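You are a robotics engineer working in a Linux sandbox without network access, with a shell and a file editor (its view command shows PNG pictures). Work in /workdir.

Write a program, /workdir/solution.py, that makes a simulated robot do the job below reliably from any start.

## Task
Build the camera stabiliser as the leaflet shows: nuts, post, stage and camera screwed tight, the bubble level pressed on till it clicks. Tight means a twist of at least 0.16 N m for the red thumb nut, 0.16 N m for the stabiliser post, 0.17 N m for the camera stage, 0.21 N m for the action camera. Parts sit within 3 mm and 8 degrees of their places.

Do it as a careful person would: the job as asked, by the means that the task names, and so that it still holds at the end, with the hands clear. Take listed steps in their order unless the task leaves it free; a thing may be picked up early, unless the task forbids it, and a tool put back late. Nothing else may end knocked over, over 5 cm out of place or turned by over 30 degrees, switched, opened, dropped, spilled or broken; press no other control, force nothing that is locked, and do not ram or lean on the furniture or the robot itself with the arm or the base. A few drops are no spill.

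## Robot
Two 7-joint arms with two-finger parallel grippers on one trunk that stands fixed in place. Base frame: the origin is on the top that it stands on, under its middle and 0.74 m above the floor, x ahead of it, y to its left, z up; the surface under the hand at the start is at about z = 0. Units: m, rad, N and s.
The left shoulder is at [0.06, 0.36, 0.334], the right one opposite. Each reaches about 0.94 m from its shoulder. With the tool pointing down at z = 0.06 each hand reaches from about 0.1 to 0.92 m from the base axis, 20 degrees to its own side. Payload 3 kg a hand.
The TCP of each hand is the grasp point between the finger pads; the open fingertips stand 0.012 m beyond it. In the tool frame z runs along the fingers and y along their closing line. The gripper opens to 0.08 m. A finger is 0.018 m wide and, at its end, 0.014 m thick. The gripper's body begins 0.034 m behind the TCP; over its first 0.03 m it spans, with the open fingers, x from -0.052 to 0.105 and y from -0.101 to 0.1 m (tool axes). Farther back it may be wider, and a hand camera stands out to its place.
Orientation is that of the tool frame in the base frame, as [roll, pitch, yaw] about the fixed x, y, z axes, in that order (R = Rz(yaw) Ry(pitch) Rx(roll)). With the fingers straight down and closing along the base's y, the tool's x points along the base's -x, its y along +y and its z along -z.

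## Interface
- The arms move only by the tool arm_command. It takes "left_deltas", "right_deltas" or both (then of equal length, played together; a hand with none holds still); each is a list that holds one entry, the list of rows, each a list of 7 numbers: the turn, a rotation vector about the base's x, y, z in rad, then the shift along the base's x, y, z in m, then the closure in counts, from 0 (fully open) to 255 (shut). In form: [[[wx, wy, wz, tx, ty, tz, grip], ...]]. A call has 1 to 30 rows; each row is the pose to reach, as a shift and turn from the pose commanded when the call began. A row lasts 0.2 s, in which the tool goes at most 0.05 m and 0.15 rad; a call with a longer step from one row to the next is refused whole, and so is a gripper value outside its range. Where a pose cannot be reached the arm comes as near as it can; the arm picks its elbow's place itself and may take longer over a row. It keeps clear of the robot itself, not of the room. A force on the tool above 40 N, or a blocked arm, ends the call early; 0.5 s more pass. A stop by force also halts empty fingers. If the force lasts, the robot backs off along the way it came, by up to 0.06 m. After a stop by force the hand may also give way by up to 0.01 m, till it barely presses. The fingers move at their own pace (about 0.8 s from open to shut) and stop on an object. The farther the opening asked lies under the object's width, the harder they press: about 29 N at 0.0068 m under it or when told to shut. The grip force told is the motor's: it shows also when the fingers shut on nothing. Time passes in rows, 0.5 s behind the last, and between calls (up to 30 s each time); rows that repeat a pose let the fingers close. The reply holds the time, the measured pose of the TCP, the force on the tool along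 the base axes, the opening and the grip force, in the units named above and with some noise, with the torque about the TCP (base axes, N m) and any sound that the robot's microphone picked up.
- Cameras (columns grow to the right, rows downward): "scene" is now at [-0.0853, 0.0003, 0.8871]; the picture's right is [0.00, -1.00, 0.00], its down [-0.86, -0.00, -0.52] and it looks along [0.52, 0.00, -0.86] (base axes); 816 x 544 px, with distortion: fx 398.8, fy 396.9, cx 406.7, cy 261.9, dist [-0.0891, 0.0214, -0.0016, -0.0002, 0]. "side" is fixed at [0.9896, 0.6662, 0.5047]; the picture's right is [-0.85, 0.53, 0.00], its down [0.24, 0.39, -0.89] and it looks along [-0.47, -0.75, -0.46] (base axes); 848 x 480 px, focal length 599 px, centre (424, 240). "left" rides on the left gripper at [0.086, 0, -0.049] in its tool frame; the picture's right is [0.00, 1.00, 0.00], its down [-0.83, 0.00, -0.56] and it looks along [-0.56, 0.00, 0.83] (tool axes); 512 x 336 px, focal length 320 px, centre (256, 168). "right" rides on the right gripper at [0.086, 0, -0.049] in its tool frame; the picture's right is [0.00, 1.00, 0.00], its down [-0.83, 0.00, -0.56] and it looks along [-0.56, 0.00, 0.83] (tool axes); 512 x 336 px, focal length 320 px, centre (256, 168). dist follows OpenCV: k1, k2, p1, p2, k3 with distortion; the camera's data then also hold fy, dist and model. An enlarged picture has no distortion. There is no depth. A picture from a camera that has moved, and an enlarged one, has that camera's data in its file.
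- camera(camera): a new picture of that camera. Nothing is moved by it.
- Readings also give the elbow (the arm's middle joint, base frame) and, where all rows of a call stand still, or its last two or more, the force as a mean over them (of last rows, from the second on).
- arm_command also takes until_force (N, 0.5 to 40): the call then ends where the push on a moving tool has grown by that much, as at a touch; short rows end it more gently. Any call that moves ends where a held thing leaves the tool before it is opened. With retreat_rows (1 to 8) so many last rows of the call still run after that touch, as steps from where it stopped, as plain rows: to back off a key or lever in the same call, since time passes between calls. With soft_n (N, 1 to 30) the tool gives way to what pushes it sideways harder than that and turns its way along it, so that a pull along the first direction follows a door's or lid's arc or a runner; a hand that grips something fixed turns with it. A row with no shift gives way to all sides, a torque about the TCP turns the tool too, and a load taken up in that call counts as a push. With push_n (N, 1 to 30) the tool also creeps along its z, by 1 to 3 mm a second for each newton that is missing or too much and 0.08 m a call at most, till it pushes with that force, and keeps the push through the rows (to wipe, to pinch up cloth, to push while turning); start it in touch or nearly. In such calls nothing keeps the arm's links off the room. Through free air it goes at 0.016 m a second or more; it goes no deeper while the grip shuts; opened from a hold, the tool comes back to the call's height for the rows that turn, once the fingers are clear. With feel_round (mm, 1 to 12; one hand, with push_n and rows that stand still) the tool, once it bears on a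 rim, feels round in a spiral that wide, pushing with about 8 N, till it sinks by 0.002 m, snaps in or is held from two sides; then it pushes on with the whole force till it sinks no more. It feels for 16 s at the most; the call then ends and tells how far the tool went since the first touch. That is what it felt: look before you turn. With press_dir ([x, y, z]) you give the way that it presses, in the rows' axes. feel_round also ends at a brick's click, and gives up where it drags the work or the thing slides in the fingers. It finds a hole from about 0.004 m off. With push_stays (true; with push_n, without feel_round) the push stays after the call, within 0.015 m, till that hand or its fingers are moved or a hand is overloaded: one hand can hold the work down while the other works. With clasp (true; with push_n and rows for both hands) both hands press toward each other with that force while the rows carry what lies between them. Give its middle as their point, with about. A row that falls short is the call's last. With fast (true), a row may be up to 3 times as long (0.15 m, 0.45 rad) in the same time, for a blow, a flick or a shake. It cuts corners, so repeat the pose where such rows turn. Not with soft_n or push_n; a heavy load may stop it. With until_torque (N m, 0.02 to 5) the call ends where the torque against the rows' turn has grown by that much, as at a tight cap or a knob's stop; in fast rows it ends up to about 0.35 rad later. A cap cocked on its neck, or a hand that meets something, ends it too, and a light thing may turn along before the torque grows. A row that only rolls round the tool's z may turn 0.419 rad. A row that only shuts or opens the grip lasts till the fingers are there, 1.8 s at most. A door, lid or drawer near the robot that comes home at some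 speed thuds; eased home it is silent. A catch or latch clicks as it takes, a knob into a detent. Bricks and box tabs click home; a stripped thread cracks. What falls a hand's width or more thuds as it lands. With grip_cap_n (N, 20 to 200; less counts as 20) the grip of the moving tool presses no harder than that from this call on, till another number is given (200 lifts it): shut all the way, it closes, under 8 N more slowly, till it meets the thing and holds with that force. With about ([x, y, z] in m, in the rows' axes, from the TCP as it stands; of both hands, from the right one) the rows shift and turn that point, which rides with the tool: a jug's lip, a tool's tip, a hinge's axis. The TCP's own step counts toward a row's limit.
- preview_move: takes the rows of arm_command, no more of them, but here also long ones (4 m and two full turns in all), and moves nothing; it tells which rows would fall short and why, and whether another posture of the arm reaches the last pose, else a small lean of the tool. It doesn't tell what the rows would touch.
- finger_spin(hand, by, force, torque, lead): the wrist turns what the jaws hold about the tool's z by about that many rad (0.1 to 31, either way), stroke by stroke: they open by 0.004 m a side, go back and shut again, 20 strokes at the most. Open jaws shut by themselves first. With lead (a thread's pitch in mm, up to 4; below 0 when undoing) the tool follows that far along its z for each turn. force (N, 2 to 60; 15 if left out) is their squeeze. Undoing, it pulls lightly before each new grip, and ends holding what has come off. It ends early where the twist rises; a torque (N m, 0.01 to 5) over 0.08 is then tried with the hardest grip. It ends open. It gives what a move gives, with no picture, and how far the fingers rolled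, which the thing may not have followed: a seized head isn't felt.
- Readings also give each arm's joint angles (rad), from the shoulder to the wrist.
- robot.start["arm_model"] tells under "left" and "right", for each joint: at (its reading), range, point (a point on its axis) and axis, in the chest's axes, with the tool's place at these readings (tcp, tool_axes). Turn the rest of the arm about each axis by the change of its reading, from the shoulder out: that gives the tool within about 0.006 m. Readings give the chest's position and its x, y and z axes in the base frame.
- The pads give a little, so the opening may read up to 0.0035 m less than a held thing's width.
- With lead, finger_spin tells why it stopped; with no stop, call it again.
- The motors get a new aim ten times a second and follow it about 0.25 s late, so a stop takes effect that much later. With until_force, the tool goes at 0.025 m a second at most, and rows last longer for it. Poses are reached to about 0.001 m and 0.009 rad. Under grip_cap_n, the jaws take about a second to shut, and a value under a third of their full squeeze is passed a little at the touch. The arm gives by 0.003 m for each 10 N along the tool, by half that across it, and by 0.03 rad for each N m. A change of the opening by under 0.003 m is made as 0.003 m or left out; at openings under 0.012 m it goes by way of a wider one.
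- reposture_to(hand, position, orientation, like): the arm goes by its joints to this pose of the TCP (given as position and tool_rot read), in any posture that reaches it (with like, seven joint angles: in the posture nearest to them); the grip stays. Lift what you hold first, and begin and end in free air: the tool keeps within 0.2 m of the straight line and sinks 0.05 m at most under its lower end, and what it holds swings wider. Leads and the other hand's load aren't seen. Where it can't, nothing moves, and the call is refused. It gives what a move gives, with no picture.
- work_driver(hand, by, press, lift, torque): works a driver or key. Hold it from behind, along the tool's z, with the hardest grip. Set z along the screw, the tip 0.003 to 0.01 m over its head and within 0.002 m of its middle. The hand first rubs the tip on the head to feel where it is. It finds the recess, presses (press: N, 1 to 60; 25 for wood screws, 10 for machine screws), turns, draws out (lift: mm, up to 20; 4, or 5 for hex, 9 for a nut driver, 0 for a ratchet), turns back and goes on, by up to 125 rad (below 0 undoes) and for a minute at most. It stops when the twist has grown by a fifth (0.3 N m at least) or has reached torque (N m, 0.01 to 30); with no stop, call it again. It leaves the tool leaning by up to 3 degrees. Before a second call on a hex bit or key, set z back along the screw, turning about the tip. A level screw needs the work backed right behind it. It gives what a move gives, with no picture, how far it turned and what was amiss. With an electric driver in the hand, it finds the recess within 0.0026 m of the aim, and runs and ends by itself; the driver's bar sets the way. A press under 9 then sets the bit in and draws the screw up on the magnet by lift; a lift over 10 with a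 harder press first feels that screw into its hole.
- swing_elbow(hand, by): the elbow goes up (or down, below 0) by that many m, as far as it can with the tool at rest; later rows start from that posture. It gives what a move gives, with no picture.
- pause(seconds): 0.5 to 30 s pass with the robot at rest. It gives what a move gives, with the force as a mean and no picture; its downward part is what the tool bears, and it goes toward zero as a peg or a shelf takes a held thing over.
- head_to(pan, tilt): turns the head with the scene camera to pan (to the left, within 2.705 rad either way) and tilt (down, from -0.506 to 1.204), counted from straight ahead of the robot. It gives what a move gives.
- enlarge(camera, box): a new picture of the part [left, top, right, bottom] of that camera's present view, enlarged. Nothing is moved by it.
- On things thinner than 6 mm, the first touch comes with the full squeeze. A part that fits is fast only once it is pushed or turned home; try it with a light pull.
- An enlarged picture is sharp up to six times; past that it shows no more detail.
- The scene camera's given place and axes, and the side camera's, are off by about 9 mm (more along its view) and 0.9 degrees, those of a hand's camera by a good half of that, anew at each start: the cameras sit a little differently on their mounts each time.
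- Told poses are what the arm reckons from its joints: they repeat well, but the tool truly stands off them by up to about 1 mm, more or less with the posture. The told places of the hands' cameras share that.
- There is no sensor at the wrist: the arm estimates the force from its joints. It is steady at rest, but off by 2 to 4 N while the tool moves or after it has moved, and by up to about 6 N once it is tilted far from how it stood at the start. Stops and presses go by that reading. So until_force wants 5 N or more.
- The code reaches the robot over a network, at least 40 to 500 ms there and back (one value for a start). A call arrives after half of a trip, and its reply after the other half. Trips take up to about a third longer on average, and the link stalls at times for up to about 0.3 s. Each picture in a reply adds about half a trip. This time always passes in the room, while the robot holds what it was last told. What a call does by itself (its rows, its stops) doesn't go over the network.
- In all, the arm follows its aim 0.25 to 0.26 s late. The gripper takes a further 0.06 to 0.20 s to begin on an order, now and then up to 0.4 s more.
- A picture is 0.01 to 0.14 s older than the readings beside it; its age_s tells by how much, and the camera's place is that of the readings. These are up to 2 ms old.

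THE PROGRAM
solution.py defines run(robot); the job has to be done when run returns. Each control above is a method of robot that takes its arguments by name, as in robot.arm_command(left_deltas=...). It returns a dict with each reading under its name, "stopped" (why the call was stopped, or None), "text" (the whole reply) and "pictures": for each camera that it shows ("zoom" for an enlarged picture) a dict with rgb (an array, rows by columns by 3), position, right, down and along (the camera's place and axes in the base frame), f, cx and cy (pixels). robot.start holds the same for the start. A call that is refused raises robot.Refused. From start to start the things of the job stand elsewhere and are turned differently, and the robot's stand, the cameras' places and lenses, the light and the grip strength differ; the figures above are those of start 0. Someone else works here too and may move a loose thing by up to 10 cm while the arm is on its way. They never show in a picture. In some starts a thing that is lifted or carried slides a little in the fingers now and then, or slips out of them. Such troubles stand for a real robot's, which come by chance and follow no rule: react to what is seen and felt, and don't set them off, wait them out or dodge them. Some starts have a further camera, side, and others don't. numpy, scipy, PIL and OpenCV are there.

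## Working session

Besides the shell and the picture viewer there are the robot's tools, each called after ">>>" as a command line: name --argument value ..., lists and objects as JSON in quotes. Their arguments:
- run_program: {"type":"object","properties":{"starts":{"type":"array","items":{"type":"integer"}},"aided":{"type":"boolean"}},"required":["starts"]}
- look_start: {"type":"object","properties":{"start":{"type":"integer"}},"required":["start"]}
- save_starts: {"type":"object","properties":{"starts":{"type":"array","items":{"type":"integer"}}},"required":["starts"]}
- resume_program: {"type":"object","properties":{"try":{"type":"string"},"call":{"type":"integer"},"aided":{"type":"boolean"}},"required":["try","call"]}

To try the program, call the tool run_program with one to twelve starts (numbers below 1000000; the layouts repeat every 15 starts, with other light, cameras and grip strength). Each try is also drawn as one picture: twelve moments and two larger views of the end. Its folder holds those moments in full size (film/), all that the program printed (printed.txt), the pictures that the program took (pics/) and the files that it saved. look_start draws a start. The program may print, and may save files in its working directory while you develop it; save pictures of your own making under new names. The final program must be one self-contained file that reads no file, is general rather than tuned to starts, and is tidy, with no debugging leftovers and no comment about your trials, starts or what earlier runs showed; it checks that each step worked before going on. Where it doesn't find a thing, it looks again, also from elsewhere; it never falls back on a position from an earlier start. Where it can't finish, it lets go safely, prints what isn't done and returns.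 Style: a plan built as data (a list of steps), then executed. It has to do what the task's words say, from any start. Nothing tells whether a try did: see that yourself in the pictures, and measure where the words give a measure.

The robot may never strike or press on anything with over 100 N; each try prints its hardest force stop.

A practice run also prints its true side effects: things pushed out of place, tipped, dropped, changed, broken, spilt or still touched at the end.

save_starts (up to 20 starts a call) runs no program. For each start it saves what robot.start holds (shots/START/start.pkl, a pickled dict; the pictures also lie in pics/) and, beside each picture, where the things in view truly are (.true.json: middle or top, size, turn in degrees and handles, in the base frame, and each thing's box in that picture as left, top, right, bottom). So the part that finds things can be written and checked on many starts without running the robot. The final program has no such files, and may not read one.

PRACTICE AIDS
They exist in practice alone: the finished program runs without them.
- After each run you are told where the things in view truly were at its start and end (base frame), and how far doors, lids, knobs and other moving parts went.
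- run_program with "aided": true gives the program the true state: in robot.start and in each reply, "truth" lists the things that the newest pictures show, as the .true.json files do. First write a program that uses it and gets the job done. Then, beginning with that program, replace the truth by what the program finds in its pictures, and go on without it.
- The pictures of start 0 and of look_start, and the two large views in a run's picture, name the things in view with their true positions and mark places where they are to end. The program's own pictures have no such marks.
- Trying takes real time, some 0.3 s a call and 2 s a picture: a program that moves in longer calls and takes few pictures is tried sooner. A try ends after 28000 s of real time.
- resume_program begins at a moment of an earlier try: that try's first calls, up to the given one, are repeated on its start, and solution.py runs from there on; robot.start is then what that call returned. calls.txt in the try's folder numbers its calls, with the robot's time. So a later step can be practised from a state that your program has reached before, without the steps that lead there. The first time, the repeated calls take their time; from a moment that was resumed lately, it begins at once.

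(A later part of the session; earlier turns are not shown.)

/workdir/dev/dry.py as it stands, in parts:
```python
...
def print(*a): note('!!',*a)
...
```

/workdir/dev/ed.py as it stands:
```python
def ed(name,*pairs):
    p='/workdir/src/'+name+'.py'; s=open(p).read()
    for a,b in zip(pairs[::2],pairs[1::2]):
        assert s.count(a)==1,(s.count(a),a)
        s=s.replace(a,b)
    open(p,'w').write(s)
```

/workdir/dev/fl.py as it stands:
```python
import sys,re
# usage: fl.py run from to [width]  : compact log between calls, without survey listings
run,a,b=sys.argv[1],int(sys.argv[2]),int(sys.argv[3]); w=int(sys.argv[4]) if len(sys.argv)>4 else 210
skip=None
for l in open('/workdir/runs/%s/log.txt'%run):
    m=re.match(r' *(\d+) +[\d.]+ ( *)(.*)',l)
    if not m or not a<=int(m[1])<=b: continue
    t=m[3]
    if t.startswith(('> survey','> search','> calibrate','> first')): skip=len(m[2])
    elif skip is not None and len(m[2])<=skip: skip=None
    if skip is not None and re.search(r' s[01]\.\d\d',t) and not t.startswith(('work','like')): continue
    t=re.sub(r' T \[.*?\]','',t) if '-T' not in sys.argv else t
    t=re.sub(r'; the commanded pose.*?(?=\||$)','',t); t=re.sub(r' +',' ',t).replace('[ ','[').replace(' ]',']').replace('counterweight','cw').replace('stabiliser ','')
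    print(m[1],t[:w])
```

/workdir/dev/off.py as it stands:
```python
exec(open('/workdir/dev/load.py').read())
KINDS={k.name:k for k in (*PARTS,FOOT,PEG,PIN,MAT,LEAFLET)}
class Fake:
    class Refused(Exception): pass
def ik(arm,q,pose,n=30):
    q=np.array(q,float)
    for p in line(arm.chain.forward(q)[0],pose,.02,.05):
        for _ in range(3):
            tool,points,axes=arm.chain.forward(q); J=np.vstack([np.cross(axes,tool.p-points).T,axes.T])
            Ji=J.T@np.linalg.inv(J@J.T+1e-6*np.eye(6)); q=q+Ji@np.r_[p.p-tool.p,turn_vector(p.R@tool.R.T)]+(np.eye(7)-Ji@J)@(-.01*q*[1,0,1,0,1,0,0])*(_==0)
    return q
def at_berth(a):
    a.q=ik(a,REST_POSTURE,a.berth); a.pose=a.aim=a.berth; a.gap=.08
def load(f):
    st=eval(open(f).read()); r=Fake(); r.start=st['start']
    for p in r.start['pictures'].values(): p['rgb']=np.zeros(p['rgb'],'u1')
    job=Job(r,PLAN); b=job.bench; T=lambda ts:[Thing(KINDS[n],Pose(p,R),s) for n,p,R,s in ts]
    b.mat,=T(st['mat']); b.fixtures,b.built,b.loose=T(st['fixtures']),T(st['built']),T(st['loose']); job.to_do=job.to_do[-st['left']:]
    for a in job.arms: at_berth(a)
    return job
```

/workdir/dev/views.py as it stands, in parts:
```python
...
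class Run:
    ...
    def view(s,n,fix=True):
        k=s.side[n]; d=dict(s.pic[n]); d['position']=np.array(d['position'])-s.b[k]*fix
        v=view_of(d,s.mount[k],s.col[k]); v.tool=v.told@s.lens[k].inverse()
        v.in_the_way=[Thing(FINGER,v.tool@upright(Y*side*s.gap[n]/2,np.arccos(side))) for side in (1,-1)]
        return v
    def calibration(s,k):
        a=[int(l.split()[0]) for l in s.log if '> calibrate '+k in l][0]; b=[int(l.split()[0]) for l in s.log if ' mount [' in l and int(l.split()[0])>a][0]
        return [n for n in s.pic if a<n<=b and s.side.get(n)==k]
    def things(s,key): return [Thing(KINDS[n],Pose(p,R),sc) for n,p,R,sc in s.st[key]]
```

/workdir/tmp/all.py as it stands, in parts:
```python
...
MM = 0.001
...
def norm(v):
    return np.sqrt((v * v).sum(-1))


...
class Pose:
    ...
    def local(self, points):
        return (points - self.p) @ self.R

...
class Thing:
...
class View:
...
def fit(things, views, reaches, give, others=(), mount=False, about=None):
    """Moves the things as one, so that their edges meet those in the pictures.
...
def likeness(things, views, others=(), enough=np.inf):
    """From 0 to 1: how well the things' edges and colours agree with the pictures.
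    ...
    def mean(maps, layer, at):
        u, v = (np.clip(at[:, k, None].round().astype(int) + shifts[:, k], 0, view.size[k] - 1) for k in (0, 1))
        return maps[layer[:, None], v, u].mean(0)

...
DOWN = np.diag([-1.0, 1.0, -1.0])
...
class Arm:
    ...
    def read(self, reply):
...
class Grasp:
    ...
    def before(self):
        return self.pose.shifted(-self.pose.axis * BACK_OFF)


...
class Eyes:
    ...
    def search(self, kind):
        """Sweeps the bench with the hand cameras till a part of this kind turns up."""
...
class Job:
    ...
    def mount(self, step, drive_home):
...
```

```bash
cd /workdir; python - <<'E'
import sys; sys.path.insert(0,'/workdir/dev')
from ed import ed
ed('c_vision',"""        a, b, c = before[best], here[best], after[best]
        shift = offsets[best[1]] + np.clip((a - c) / 2 / np.minimum(a - 2 * b + c, -1e-6), -0.5, 0.5)
        return pixels + shift[:, None] * across, across, np.clip((b - 1) / 5, 0, 1) * peaks.any(1)
""","""        light = profile[best[0][:, None], best[1][:, None] + np.arange(5)] ** 4  # a lens blurs light, not tones
        a, b, c = np.log(1 + norm(light[:, 2:] - light[:, :-2])).T
        shift = offsets[best[1]] + np.clip((a - c) / 2 / np.minimum(a - 2 * b + c, -1e-6), -1.2, 1.2)
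        return pixels + shift[:, None] * across, across, np.clip((here[best] - 1) / 5, 0, 1) * peaks.any(1)
""","(0, 0), 1.5) * 60] * 3)","(0, 0), 1.5) * 60 + 1000] * 3)")
E
cat > tmp/eb.py <<'E'
exec(open('/workdir/dev/views.py').read())
np.set_printoptions(precision=1,suppress=True,linewidth=200)
def cases_of(R,side,most=8):
    cases=[]; g=None; kind=None
    for l in R.log:
        m=re.search(r'> grip (\w+) (.*?) *$',l)
        if m: sd,kind=m[1],m[2]
        m=re.search(r' grasp .* load \[(.*?)\] yaw (\S+) tilt (\S+)',l)
        if m: g=np.array(m[1].split(),float)*MM; gt=float(m[3]); gy=float(m[2])
        m=re.match(r' *(\d+) .*likeness measure_load (\S+)',l)
        if m and g is not None:
            if sd==side and gt>178.5 and KINDS[kind].round and len(cases)<most: cases.append((int(m[1]),KINDS[kind],g,float(m[2])))
            g=None
    return cases
if __name__=='__main__' and not globals().get('LIB'):
  for name,side in [a.split(':') for a in sys.argv[1:]]:
    R=Run('024_start'+name); k=side[0]; cases=cases_of(R,side)
    views=[R.view(n) for n in R.calibration(k)]
    foot=R.things('built')[0]; others=[*R.things('fixtures'),*R.things('loose')]; foot.pose.p[2]=.012
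    for reaches in ((3,2),(2,1.5,1,1)): mount=fit([foot],views,reaches,(3,3,.3,0,0,1),others,mount=True)
    out=[]; sc=[]
    for n,kind,g,s0 in cases:
        v=R.view(n); v.pose=v.told@mount
        part=Thing(kind,v.tool@Pose(g,DOWN)); fit([part],[v],(5,3,2,1.5,1),(2,2,2,4,4,0),about=v.tool.p)
        out.append((v.tool.local(part.pose.p)-g)/MM); sc.append(likeness([part],[v])-s0)
    print(name,side,'mount',mount.p/MM,'foot z %.1f like %.2f'%(foot.pose.p[2]/MM,likeness([foot],views,others)),'mean',np.mean(out,0),'z',np.array(out)[:,2],'dscore %.2f'%np.mean(sc),flush=True)
E
python tmp/eb.py 47:right 45:left 48:right 54:right 52:left 53:left > tmp/o1.txt 2>&1 & python tmp/eb.py 56:right 50:right 46:right 55:left 50:left 48:left > tmp/o2.txt 2>&1; wait; cat tmp/o1.txt tmp/o2.txt; cat dev/dims.py | cut -c1-220
```

```text
47 right mount [  3.4  -2.5 -13.6] foot z 13.1 like 0.70 mean [ 1.1  0.2 -1. ] z [-0.6 -0.6 -1.1 -0.8 -0.6 -1.3 -1.6 -1.2] dscore 0.01
45 left mount [-1.8 -0.2 -5.7] foot z 12.1 like 0.68 mean [ 0.7  0.3 -0.2] z [ 0.2 -0.7 -0.4 -0.1  0.2 -0.6 -0.4] dscore 0.01
48 right mount [ 0.4 -2.4 -3.9] foot z 12.2 like 0.67 mean [-0.3  0.2 -0.2] z [-0.   0.3 -0.3 -0.2 -0.2 -0.3 -0.6 -0.3] dscore 0.03
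54 right mount [-2.3  3.1 -5. ] foot z 12.7 like 0.66 mean [ 0.5  0.1 -0.4] z [-0.3 -0.1  0.  -0.3 -0.5 -0.8 -0.7 -0.8] dscore 0.06
52 left mount [4.  3.  0.3] foot z 12.1 like 0.72 mean [ 0.1 -0.3 -0.2] z [-0.  -0.6  0.1  0.3 -1. ] dscore 0.01
53 left mount [ 2.4  3.8 -4.5] foot z 12.5 like 0.70 mean [ 0.5 -0.1 -0. ] z [ 0.3 -0.2 -0.  -0.1 -0.   0.3 -0.6] dscore 0.08
56 right mount [-2.2  2.   3.9] foot z 12.0 like 0.68 mean [ 0.   0.6 -0.4] z [-0.1 -0.1 -0.2 -0.2 -0.3 -0.3 -0.9 -0.9] dscore 0.03
50 right mount [ 0.1 -4.  -7.2] foot z 12.0 like 0.66 mean [-0.2  0.1  0. ] z [ 0.1  0.2 -0.1  0.4  0.   0.1 -0.2 -0.4] dscore 0.05
46 right mount [-3.7 -1.   2.9] foot z 12.7 like 0.66 mean [ 0.5  0.1 -0.4] z [-0.4 -0.3 -0.4 -0.3 -0.4 -0.6 -0.6 -0.3] dscore 0.04
55 left mount [  4.3  -4.9 -11.9] foot z 12.3 like 0.68 mean [ 0.5  0.1 -0.3] z [-0.8 -0.3 -0.2 -0.  -0.1] dscore 0.07
50 left mount [4.4 3.  7. ] foot z 12.1 like 0.68 mean [ 0.5 -0.2 -0.2] z [ 0.1 -0.2 -0.5 -0.  -0.  -0.6] dscore 0.04
48 left mount [-4.  -1.2 -3.3] foot z 12.2 like 0.68 mean [ 0.4  0.4 -0.5] z [-0.7 -0.1 -0.6 -0.3 -0.3 -0.7] dscore 0.05
import sys,pickle; sys.path.insert(0,'dev')
from geo import *
from cal2 import foot,descend
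def load(run,side):
    log=pickle.load(open(f'runs/{run}/log.pkl','rb'))
    V=[View(l[4]) for l in log if l[0] in('cal','foot') and l[1]==side]
    T,q=fit(foot(),Pose([0.495,0,0.012],turn(Z*np.pi/2)),V,[12,10,8,5,3,2,1,1],free=(0,1,2,5),mount=True,step=2*MM)
    fx=V[0].told.inv()@V[0].pose
    out={}
    for l in log:
        if l[0]!='L' and l[1]==side: out.setdefault(l[0],[]).append(View(l[4],fx))
    return out
A=load('005_start0','right'); B=load('006_start10','left')
RX=turn(X*np.pi/2); RY=turn(Y*np.pi/2)
def disc(r,h,hole,ch,hch): return [Tube(r,0,h,hole,ch,hch)]
def nut(r=13,b=4,rb=8,hole=4,ch=.7): return [Tube(r,b,14,hole,ch,.5),Tube(rb,0,b,hole,.5,.5,rims=(1,0))]
def level(r=11,g=9,ch=1): return [Tube(r,0,14,0,ch),Tube(g,13,14,rims=(0,1))]
def stage(r=24,rb=14,b=12,top=22,g=20.5,s=3.1): return [Tube(r,b,top,0,1),Tube(rb,0,b,rims=(1,0)),Tube(g,top-1,top,rims=(0,1)),Tube(s,top,28,0,.8)]
def post(sh=120,sp=156,rs=7,rt=3.9,rf=10,ch=1.5,sl=6): return [Tube(11,0,14),Tube(rf,14,sh-sl,rims=(0,0)),Tube(11,sh-sl,sh,0,.5),Tube(rs,sh,sp,0,ch,rims=(0,1)),Tube(rt,sp,165,0,1,rims=(0,1))]
def peg(r=14,h=62,rp=7,top=78): return [Tube(r,0,h),Tube(rp,h,top,0,1)]
def camera(hy=15,h=44,r=4,pin=3.5,top=51,sx=24,sz=15,sc=22,lr=13,py=0,so=.4,hole=3.3,lx=8): return [Pillow((30,hy,h/2),r,(0,0,h/2)),Tube(pin,h,top,0,.6,at=(0,py,0)),Slab(sx,sz,0,.4,.2,at=(0,hy+so,sc),R=RX,rims=(1,0)),Tub
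def handle(r=16,h=20,hole=7.5,L=55,rg=13,g0=-60,g1=-3,az=11,aw=4,rr=4,rt=16,ch=3):
    return [Tube(r,0,h,hole,.7,.5),Slab(aw,(L-r)/2,az-aw,az+aw,.3,at=(0,-(L+r)/2,0)),Tube(rr,g1,rt,at=(0,-L,0)),Tube(rg,g0,g1,0,ch,at=(0,-L,0))]
def lying(c,yaw,R,mid): 
    R=turn(Z*np.deg2rad(yaw))@R; return Pose(np.array(c)-R@np.array(mid)*MM,R)
I=np.eye(3)
jobs={
 'large':(disc,dict(r=22,h=10,hole=4.6,ch=1,hch=1),A['part'][6:8],Pose([.411,-.161,.012])),
 'small':(disc,dict(r=17,h=9,hole=4.6,ch=1,hch=1),A['part'][4:6],Pose([.495,-.149,.012])),
 'ring':(disc,dict(r=14,h=8,hole=7.5,ch=.5,hch=.5),A['part'][8:10],lying([.671,-.051,.012],0,turn(Y*.7),(0,0,4))),
 'collar':(disc,dict(r=12,h=11,hole=7.5,ch=.5,hch=.5),B['collar'],lying([.671,.098,.013],0,turn(Y*.87),(0,0,5.5))),
 'nut':(nut,dict(r=13,b=4,rb=8,hole=4,ch=.7),A['part'][2:4],lying([.331,-.241,.013],0,turn(-Y*1.57),(0,0,7))),
 'level':(level,dict(r=11,g=9,ch=1),B['level'],Pose([.631,.054,.012])),
 'stage':(stage,dict(r=24,rb=14,b=12,top=22,g=20.5,s=3.1),B['stage'],Pose([.389,.094,.012])),
 'post':(post,dict(sh=116,sp=155.5,rs=7,rt=3.9,rf=10.25,ch=1.75,sl=8),B['post']+B['postall'],Pose([.41,.2,.012])),
 'peg':(peg,dict(r=14,h=62,rp=7,top=78),B['peg']+B['postb'],Pose([.41,.276,.012])),
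 'camera':(camera,dict(hy=16,h=44,r=5,pin=3.9,top=51,py=0,so=.5,hole=3.3,lr=13,lx=8),B['camera'],lying([.601,.302,.032],-51,RX,(0,-5.5,25.5))),
 'handle':(handle,dict(L=55,rg=13,g0=-60,g1=-3,az=12,aw=4,rr=4,rt=17,ch=3),B['handle'],lying([.568,.166,.026],-7,turn(-Y*np.pi/2)@turn(Z*np.pi),(0,-26,-20))),
}
if __name__=='__main__':
  ims=[]
  for name in sys.argv[1:]:
    build,par,V,T=jobs[name]
    free=(0,1,2,3,4,5) if name in('camera','handle') else (0,1,2,3,4) if name in ('ring','collar','nut') else (0,1) if name in('post','peg') else (0,1,2)
    T,q=fit(build(**par),T,V,[6,5,4,3,2,1,1],free=free)
    def score(m): return np.mean([fit(m,fit(m,T,V,[2,1],free=free)[0],[v],[.8,.5],free=(0,1),step=1*MM)[1] for v in V])
    print(name); par=descend(build,par,score,steps=(1,.5,.25) if len(par)<8 else (.5,.25))
    T,q=fit(build(**par),T,V,[2,1,1],free=free); print(T.p.round(4),T.R[:,2].round(2),q)
    ims+=[draw(v,build(**par),fit(build(**par),T,[v],[.8,.5],free=(0,1))[0],step=.4*MM) for v in V]
  cv2.imwrite('tmp/m.png',tile(ims,3))
```

```bash
cd /workdir; sed -i 's/(3,3,.3,0,0,1)/(3,3,0,0,0,1)/' tmp/eb.py; python tmp/eb.py 47:right 45:left 48:right 54:right 52:left 53:left > tmp/o1.txt 2>&1 & python tmp/eb.py 56:right 50:right 46:right 55:left 50:left 48:left > tmp/o2.txt 2>&1; wait; cat tmp/o1.txt tmp/o2.txt
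```

```text
47 right mount [  3.6  -3.3 -12.8] foot z 12.0 like 0.68 mean [ 1.4  0.3 -0. ] z [ 0.4  0.4 -0.1  0.2  0.4 -0.4 -0.6 -0.3] dscore 0.01
45 left mount [-1.8 -0.3 -5.6] foot z 12.0 like 0.68 mean [ 0.7  0.3 -0.2] z [ 0.3 -0.7 -0.3 -0.   0.3 -0.5 -0.3] dscore 0.01
48 right mount [ 0.4 -2.5 -3.7] foot z 12.0 like 0.67 mean [-0.3  0.2 -0. ] z [ 0.2  0.5 -0.1  0.   0.  -0.1 -0.4 -0.1] dscore 0.03
54 right mount [-2.1  1.8 -4.7] foot z 12.0 like 0.65 mean [1.1 0.  0.2] z [ 0.3  0.6  0.7  0.4  0.2 -0.1 -0.  -0.1] dscore 0.06
52 left mount [4.  2.9 0.4] foot z 12.0 like 0.72 mean [ 0.1 -0.3 -0.2] z [ 0.1 -0.5  0.2  0.4 -0.9] dscore 0.01
53 left mount [ 2.4  3.6 -4.1] foot z 12.0 like 0.69 mean [ 0.5 -0.1  0.3] z [ 0.7  0.2  0.3  0.2  0.4  0.7 -0.3] dscore 0.08
56 right mount [-2.2  2.   3.9] foot z 12.0 like 0.68 mean [ 0.   0.6 -0.4] z [-0.1 -0.1 -0.2 -0.2 -0.3 -0.3 -0.9 -0.9] dscore 0.03
50 right mount [ 0.1 -4.  -7.2] foot z 12.0 like 0.66 mean [-0.2  0.1  0. ] z [ 0.1  0.2 -0.1  0.5  0.1  0.1 -0.2 -0.3] dscore 0.04
46 right mount [-3.6 -1.4  3.4] foot z 12.0 like 0.65 mean [0.7 0.2 0.2] z [ 0.3  0.4  0.3  0.3  0.3  0.1 -0.1  0.2] dscore 0.04
55 left mount [  4.4  -5.  -11.6] foot z 12.0 like 0.68 mean [ 0.5  0.2 -0.1] z [-0.6 -0.1  0.   0.2  0.1] dscore 0.07
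50 left mount [4.4 3.  7.1] foot z 12.0 like 0.68 mean [ 0.5 -0.2 -0.1] z [ 0.2 -0.1 -0.4  0.1  0.1 -0.4] dscore 0.04
48 left mount [-4.  -1.3 -3.1] foot z 12.0 like 0.68 mean [ 0.5  0.4 -0.3] z [-0.6  0.  -0.4 -0.1 -0.1 -0.6] dscore 0.05
```

```bash
cd /workdir; a=$(grep "STEP 13" runs/024_start55/log.txt | head -1 | awk '{print $1}');  python dev/fl.py 024_start55 $((a-45)) $((a+105)) 230 | grep -E "STEP|FAILED|height|tip|grasp|torque=|bites" | cut -c1-240; echo; grep -hE " height .* (bearing|gimbal|top col|camera st|action|bubble|stabiliser post)" runs/024_start{45,48,50,51,52,53}/log.txt | sed -E 's/ +/ /g; s/.* height ([^ ]+) (True|False) ([a-z]+ [a-z]+) .* yaw ([^ ]+) tilt [^ ]+ s([^ ]+) \| err (\[[^]]*\]) true yaw ([^ ]+) tilt ([^ ]+) foot .* yaw ([^ ]+) tilt .* err (\[[^]]*\]) true yaw ([^ ]+) .*/\3 h\1 s\5 e\6 yaw \4~\7 foot \9~/' | awk '{printf "%s | ", $0} /bubble/{print ""}' | cut -c1-900
```

```text
406 . l n30 g255 torque=0.22 p [496.1 0.3 167.9] yaw -150.1 tilt 0.1 F [-2.1, -1.2, -2.1] gap 13.8 gf 26 el 0.61 q [0.1 0.3 0.6 2.2 -0.3 0.7 -1.8] 
407 . l n12 g255 torque=0.22 p [496.2 0.6 167.5] yaw 127.9 tilt 0.0 F [1.0, 0.7, -4.5] gap 13.8 gf 25 el 0.60 q [-0.1 0.4 0.8 2.1 -0.4 0.7 -3.1] 
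426 height 0.2 True post [496.3 0.3 24.2] yaw 67.7 tilt 0.0 s0.50 | err [0.3 0.3 -0.3] true yaw -137.0 tilt 0 foot foot [496.3 0. 12.] yaw 67.7 tilt 0.0 s0.00 | err [0.3 0. -0.1] true yaw 68.0 tilt 0
426 === STEP 12 put on the bearing ring wall 2092
435 grasp [460. 349.6 25.5] yaw -83.9 tilt 180.0 gap 44 margin 18 cost 0.43 load [-0.2 0. 13.9] yaw -74.9 tilt 179.9
439 tip [496.7 0.6 189.] home [497.2 0.2 152.7] yaw -172.0 tilt 179.8 load [0.5 0.5 12.7] yaw -74.9 tilt 179.8 foot [496.7 0.6 12.] yaw 67.8 tilt 0.0
446 height 0.5 True bearing ring [496.3 0.8 140.5] yaw 67.6 tilt 0.0 s0.66 | err [0.3 -0.2 1.5] true yaw -29.0 tilt 0 foot foot [496.3 0.6 12.] yaw 67.6 tilt 0.0 s0.00 | err [0.3 0.6 -0.1] true yaw 68.0 tilt 0
446 === STEP 13 put on the handle wall 2150
455 grasp [577. 194.1 28.5] yaw 173.5 tilt 169.7 gap 38 margin 4 cost 0.93 load [24.3 -56. -1.3] yaw 0.7 tilt 100.0
463 tip [496.3 0.6 189.] home [444.9 -19.4 123.3] yaw -57.8 tilt 99.2 load [26. -54.4 -3.3] yaw -11.4 tilt 99.2 foot [496.3 0.6 12.] yaw 67.6 tilt 0.0
469 height 1.2 True gimbal handle [496.3 -0.6 149.2] yaw -66.2 tilt 0.0 s0.54 | err [-1.5 -1.1 2.2] true yaw -66.0 tilt 4 foot foot [496.4 -0.6 12.] yaw 67.7 tilt 0.0 s0.00 | err [0.4 -0.6 -0.1] true yaw 68.0 tilt 0
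469 === STEP 14 point the handle ahead wall 2216
474 grasp [496.4 -0.6 164.] yaw -171.2 tilt 180.0 gap 46 margin 10 cost 0.49 load [-0.3 0. 15.9] yaw -104.6 tilt 179.9
475 . l n7 g255 torque=0.3 p [496.9 0.8 163.9] yaw 61.1 tilt 0.3 F [-0.4, -0.4, -0.4] gap 30.2 gf 26 el 0.61 q 
479 height 1.8 True gimbal handle [496.7 -1.1 149.8] yaw -10.7 tilt 0.0 s0.53 | err [-0.2 -2.6 3.8] true yaw -10.0 tilt 4 foot foot [496.8 -1.2 12.] yaw 67.5 tilt 0.0 s0.00 | err [0.8 -1.2 -0.1] true yaw 68.0 tilt 0
484 grasp [496.8 -1.2 164.] yaw -145.7 tilt 180.0 gap 46 margin 10 cost 0.49 load [0.2 0. 15.8] yaw -134.6 tilt 179.8
485 . l n4 g255 torque=0.3 p [497.7 1.5 163.7] yaw 62.9 tilt 0.2 F [-0.6, 0.1, -1.8] gap 30.8 gf 26 el 0.61 q 
489 height 1.7 True gimbal handle [496. 0.6 149.7] yaw 21.8 tilt 0.0 s0.62 | err [0.7 -0.6 2.7] true yaw 23.0 tilt 4 foot foot [496. 0.5 12.] yaw 67.8 tilt 0.0 s0.00 | err [0. 0.5 -0.1] true yaw 68.0 tilt 0
494 grasp [496. 0.5 164.] yaw 156.8 tilt 180.0 gap 46 margin 10 cost 0.49 load [-1. 0. 15.8] yaw 135.0 tilt 179.9
495 . l n6 g255 torque=0.3 p [496.7 0.7 163.9] yaw 23.5 tilt 0.1 F [-1.4, 0.6, -0.2] gap 31.3 gf 26 el 0.61 q 
499 height 1.3 True gimbal handle [496.2 0.3 149.3] yaw 68.4 tilt 0.0 s0.60 | err [1.3 -0.3 2.3] true yaw 68.0 tilt 3 foot foot [496.1 0.1 12.] yaw 67.8 tilt 0.0 s0.00 | err [0.1 0.1 -0.1] true yaw 68.0 tilt 0
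505 === STEP 14 point the handle ahead wall 2322
505 === STEP 15 put on the collar wall 2322
514 grasp [676.8 98.2 21.3] yaw 179.9 tilt 160.0 gap 40 margin 18 cost 0.46 load [1.9 0. 15.1] yaw -0.4 tilt 157.9
530 grasp [548.5 190.2 26.] yaw 91.7 tilt 180.0 gap 40 margin 18 cost 0.26 load [-0. -0. 12.7] yaw 89.7 tilt 179.7
534 tip [497.3 0.6 189.] home [498. 0. 179.4] yaw 172.2 tilt 179.6 load [0.7 0.5 11.4] yaw 89.7 tilt 179.6 foot [497.1 0.7 12.] yaw 67.7 tilt 0.0
540 height 1.8 True top collar [496.5 0.5 169.8] yaw 67.6 tilt 0.0 s0.51 | err [0.5 0.5 1.3] true yaw 161.0 tilt 4 foot foot [496.5 0.6 12.] yaw 67.6 tilt 0.0 s0.00 | err [0.5 0.6 -0.1] true yaw 68.0 tilt 0
540 === STEP 16 screw on the stage wall 2407
549 grasp [390.1 94.1 29.] yaw 90.4 tilt 180.0 gap 62 margin 18 cost 0.00 load [0.2 0. 17.3] yaw 90.0 tilt 179.8

stabiliser post h0.4 s0.54 e[-1.2 0.7 -0.1] yaw 89.5~-100.0 foot 89.5~ | bearing ring h-0.2 s0.65 e[-0.2 0.5 0.8] yaw 3.3~-73.0 foot 3.3~ | gimbal handle h1.8 s0.45 e[-1.1 -2.2 3.8] yaw 1.1~1.0 foot -90.3~ | gimbal handle h1.8 s0.43 e[-2.4 -0. 3.8] yaw -91.2~-91.0 foot -90.5~ | top collar h2.8 s0.53 e[-1.4 0.5 2.3] yaw -90.5~41.0 foot -90.5~ | top collar h3.1 s0.55 e[-1.4 0.4 2.6] yaw -90.5~33.0 foot -90.5~ | top collar h2.9 s0.50 e[-1.5 -0.4 2.4] yaw -90.5~34.0 foot -90.5~ | top collar h2.9 s0.50 e[-1.2 -0.3 2.4] yaw -90.5~33.0 foot -90.5~ | top collar h2.8 s0.49 e[-1.4 -0.4 2.3] yaw -90.5~34.0 foot -90.5~ | top collar h3.7 s0.54 e[-1.3 -0.5 3.2] yaw -90.5~37.0 foot -90.5~ | top collar h-0.1 s0.42 e[-0.5 -0.3 -0.6] yaw -175.1~37.0 foot -175.1~ | top collar h0.3 s0.42 e[-0.5 0.1 -0.2] yaw -175.8~43.0 foot -175.8~ | camera stage h1.8 s0.78 e[-1.2 0. 2.3] yaw 89.3~-175.0 foot 89.3~ | actio
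bubble level h1.0 s0.69 e[-0.7 -0.3 0.6] yaw 85.3~-122.0 foot 85.3~ | 
stabiliser post h-0.4 s0.53 e[-0.1 2.1 -0.9] yaw 84.4~56.0 foot 84.4~ | bearing ring h0.0 s0.69 e[-0.6 2. 1. ] yaw 84.3~175.0 foot 84.3~ | gimbal handle h0.2 s0.47 e[2.1 1.4 2.2] yaw 72.1~71.0 foot 83.9~ | gimbal handle h0.2 s0.54 e[1.7 0.8 1.2] yaw 82.7~83.0 foot 84.3~ | top collar h2.2 s0.59 e[-0.5 1.9 1.7] yaw 84.3~-93.0 foot 84.3~ | camera stage h0.6 s0.72 e[-0.5 1.6 1.1] yaw 71.3~-109.0 foot 71.3~ | action camera h0.7 s0.66 e[0.2 1.9 0.4] yaw 80.1~80.0 foot 70.0~ | bubble level h0.5 s0.73 e[-0.2 1.4 0.2] yaw 70.2~167.0 foot 70.2~ | 
stabiliser post h-0.5 s0.44 e[ 1.2 -0.1 -1. ] yaw 89.6~63.0 foot 89.6~ | bearing ring h-0.2 s0.63 e[ 0.2 -0.4 0.8] yaw -4.0~144.0 foot -4.0~ | gimbal handle h0.5 s0.47 e[0.7 0.6 2.5] yaw 76.3~76.0 foot 89.2~ | gimbal handle h-0.2 s0.46 e[3.1 0.3 0.8] yaw 84.1~84.0 foot 89.7~ | gimbal handle h-0.1 s0.51 e[1.7 0. 0.9] yaw 85.7~86.0 foot 89.7~ | top collar h0.5 s0.54 e[ 0.2 -0.5 0. ] yaw -0.6~127.0 foot -0.6~ | camera stage h0.1 s0.66 e[ 0.7 -0.7 0.6] yaw 88.4~158.0 foot 88.4~ | action camera h2.7 s0.59 e[ 1.4 0.1 -0.7] yaw 63.1~63.0 foot 82.2~ | action camera h0.3 s0.60 e[ 0.8 -0.1 -0.1] yaw 71.9~72.0 foot 81.8~ | bubble level h-0.2 s0.54 e[ 0.6 0.3 -1.5] yaw 82.0~-83.0 foot 82.0~ | 
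bubble level h-0.5 s0.58 e[ 0.2 -0.2 -0.8] yaw 82.0~-83.0 foot 82.0~ | 
stabiliser post h3.1 s0.46 e[-0.4 0.3 -0.4] yaw 90.0~-43.0 foot 90.0~ | stabiliser post h0.4 s0.47 e[ 0.1 -0.5 -0.1] yaw 89.1~-165.0 foot 89.1~ | bearing ring h0.1 s0.66 e[-0.3 -0.8 1.1] yaw 88.9~-96.0 foot 88.9~ | gimbal handle h1.2 s0.47 e[-2.2 -0.2 3.2] yaw -112.8~-113.0 foot 89.1~ | gimbal handle h1.2 s0.47 e[1.4 1.1 2.2] yaw 90.6~89.0 foot 88.9~ | top collar h3.1 s0.55 e[-0.2 -0.3 2.6] yaw 88.8~85.0 foot 88.8~ | top collar h1.9 s0.50 e[-0.4 -0.7 1.4] yaw 88.9~83.0 foot 88.9~ | camera stage h1.3 s0.81 e[-0.4 -0. 1.8] yaw 86.8~125.0 foot 86.8~ | action camera h0.6 s0.61 e[0.8 0.1 0.2] yaw 98.5~98.0 foot 85.7~ | bubble level h0.8 s0.60 e[-0.3 -0.5 0.5] yaw 85.9~63.0 foot 85.9~ | 
stabiliser post h0.5 s0.56 e[-0.8 -0.2 -0. ] yaw 89.6~88.0 foot 89.6~ | bearing ring h0.3 s0.77 e[-0.5 -0.4 1.3] yaw 89.8~53.0 foot 89.8~ | gimbal handle h1.2 s0.56 e[0.8 0.3 2.2] yaw 90.8~91.0 foot 89.5~ | top collar h2.7 s0.61 e[-0.9 -0.4 2.2] yaw 89.5~-105.0 foot 89.5~ | top collar h2.0 s0.55 e[-2.2 0.7 1.5] yaw 89.5~-106.0 foot 89.5~ | camera stage h1.4 s0.78 e[-1.5 0. 1.9] yaw 89.2~107.0 foot 89.2~ | action camera h1.6 s0.58 e[-1.4 -0.3 1.3] yaw 81.3~82.0 foot 88.9~ | bubble level h1.3 s0.73 e[-1.1 0.1 0.9] yaw 89.0~135.0 foot 89.0~ | 
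stabiliser post h-0.2 s0.55 e[ 0.2 0. -0.7] yaw 86.8~-129.0 foot 86.8~ | bearing ring h0.3 s0.62 e[-1.4 -0.1 1.3] yaw 86.6~39.0 foot 86.6~ | gimbal handle h0.6 s0.52 e[-1.6 0.2 1.6] yaw -108.4~-108.0 foot 86.7~ | gimbal handle h0.6 s0.51 e[ 0.7 -0.3 2.6] yaw 85.0~84.0 foot 86.6~ | top collar h1.6 s0.56 e[-1.1 0.2 1.1] yaw 86.6~-112.0 foot 86.6~ | camera stage h1.1 s0.80 e[-1.3 -0.6 1.6] yaw 86.4~72.0 foot 86.4~ |  738 1641.6 height 0.7 True action camera [494.8 -99.6 202.2] yaw 94.4 tilt 0.0 s0.59 | err [-0.9 -0.3 0.3] true yaw 95.0 tilt 0 foot stabiliser foot [494.8 -99.5 12. ] yaw 86.1 tilt 0.0 s0.00 | bubble level h2.6 s0.71 e[-0.9 -0.6 1.2] yaw 84.9~164.0 foot 84.9~ | 
bubble level h0.9 s0.70 e[-0.7 0.1 0.5] yaw 84.9~165.0 foot 84.9~ | 
```

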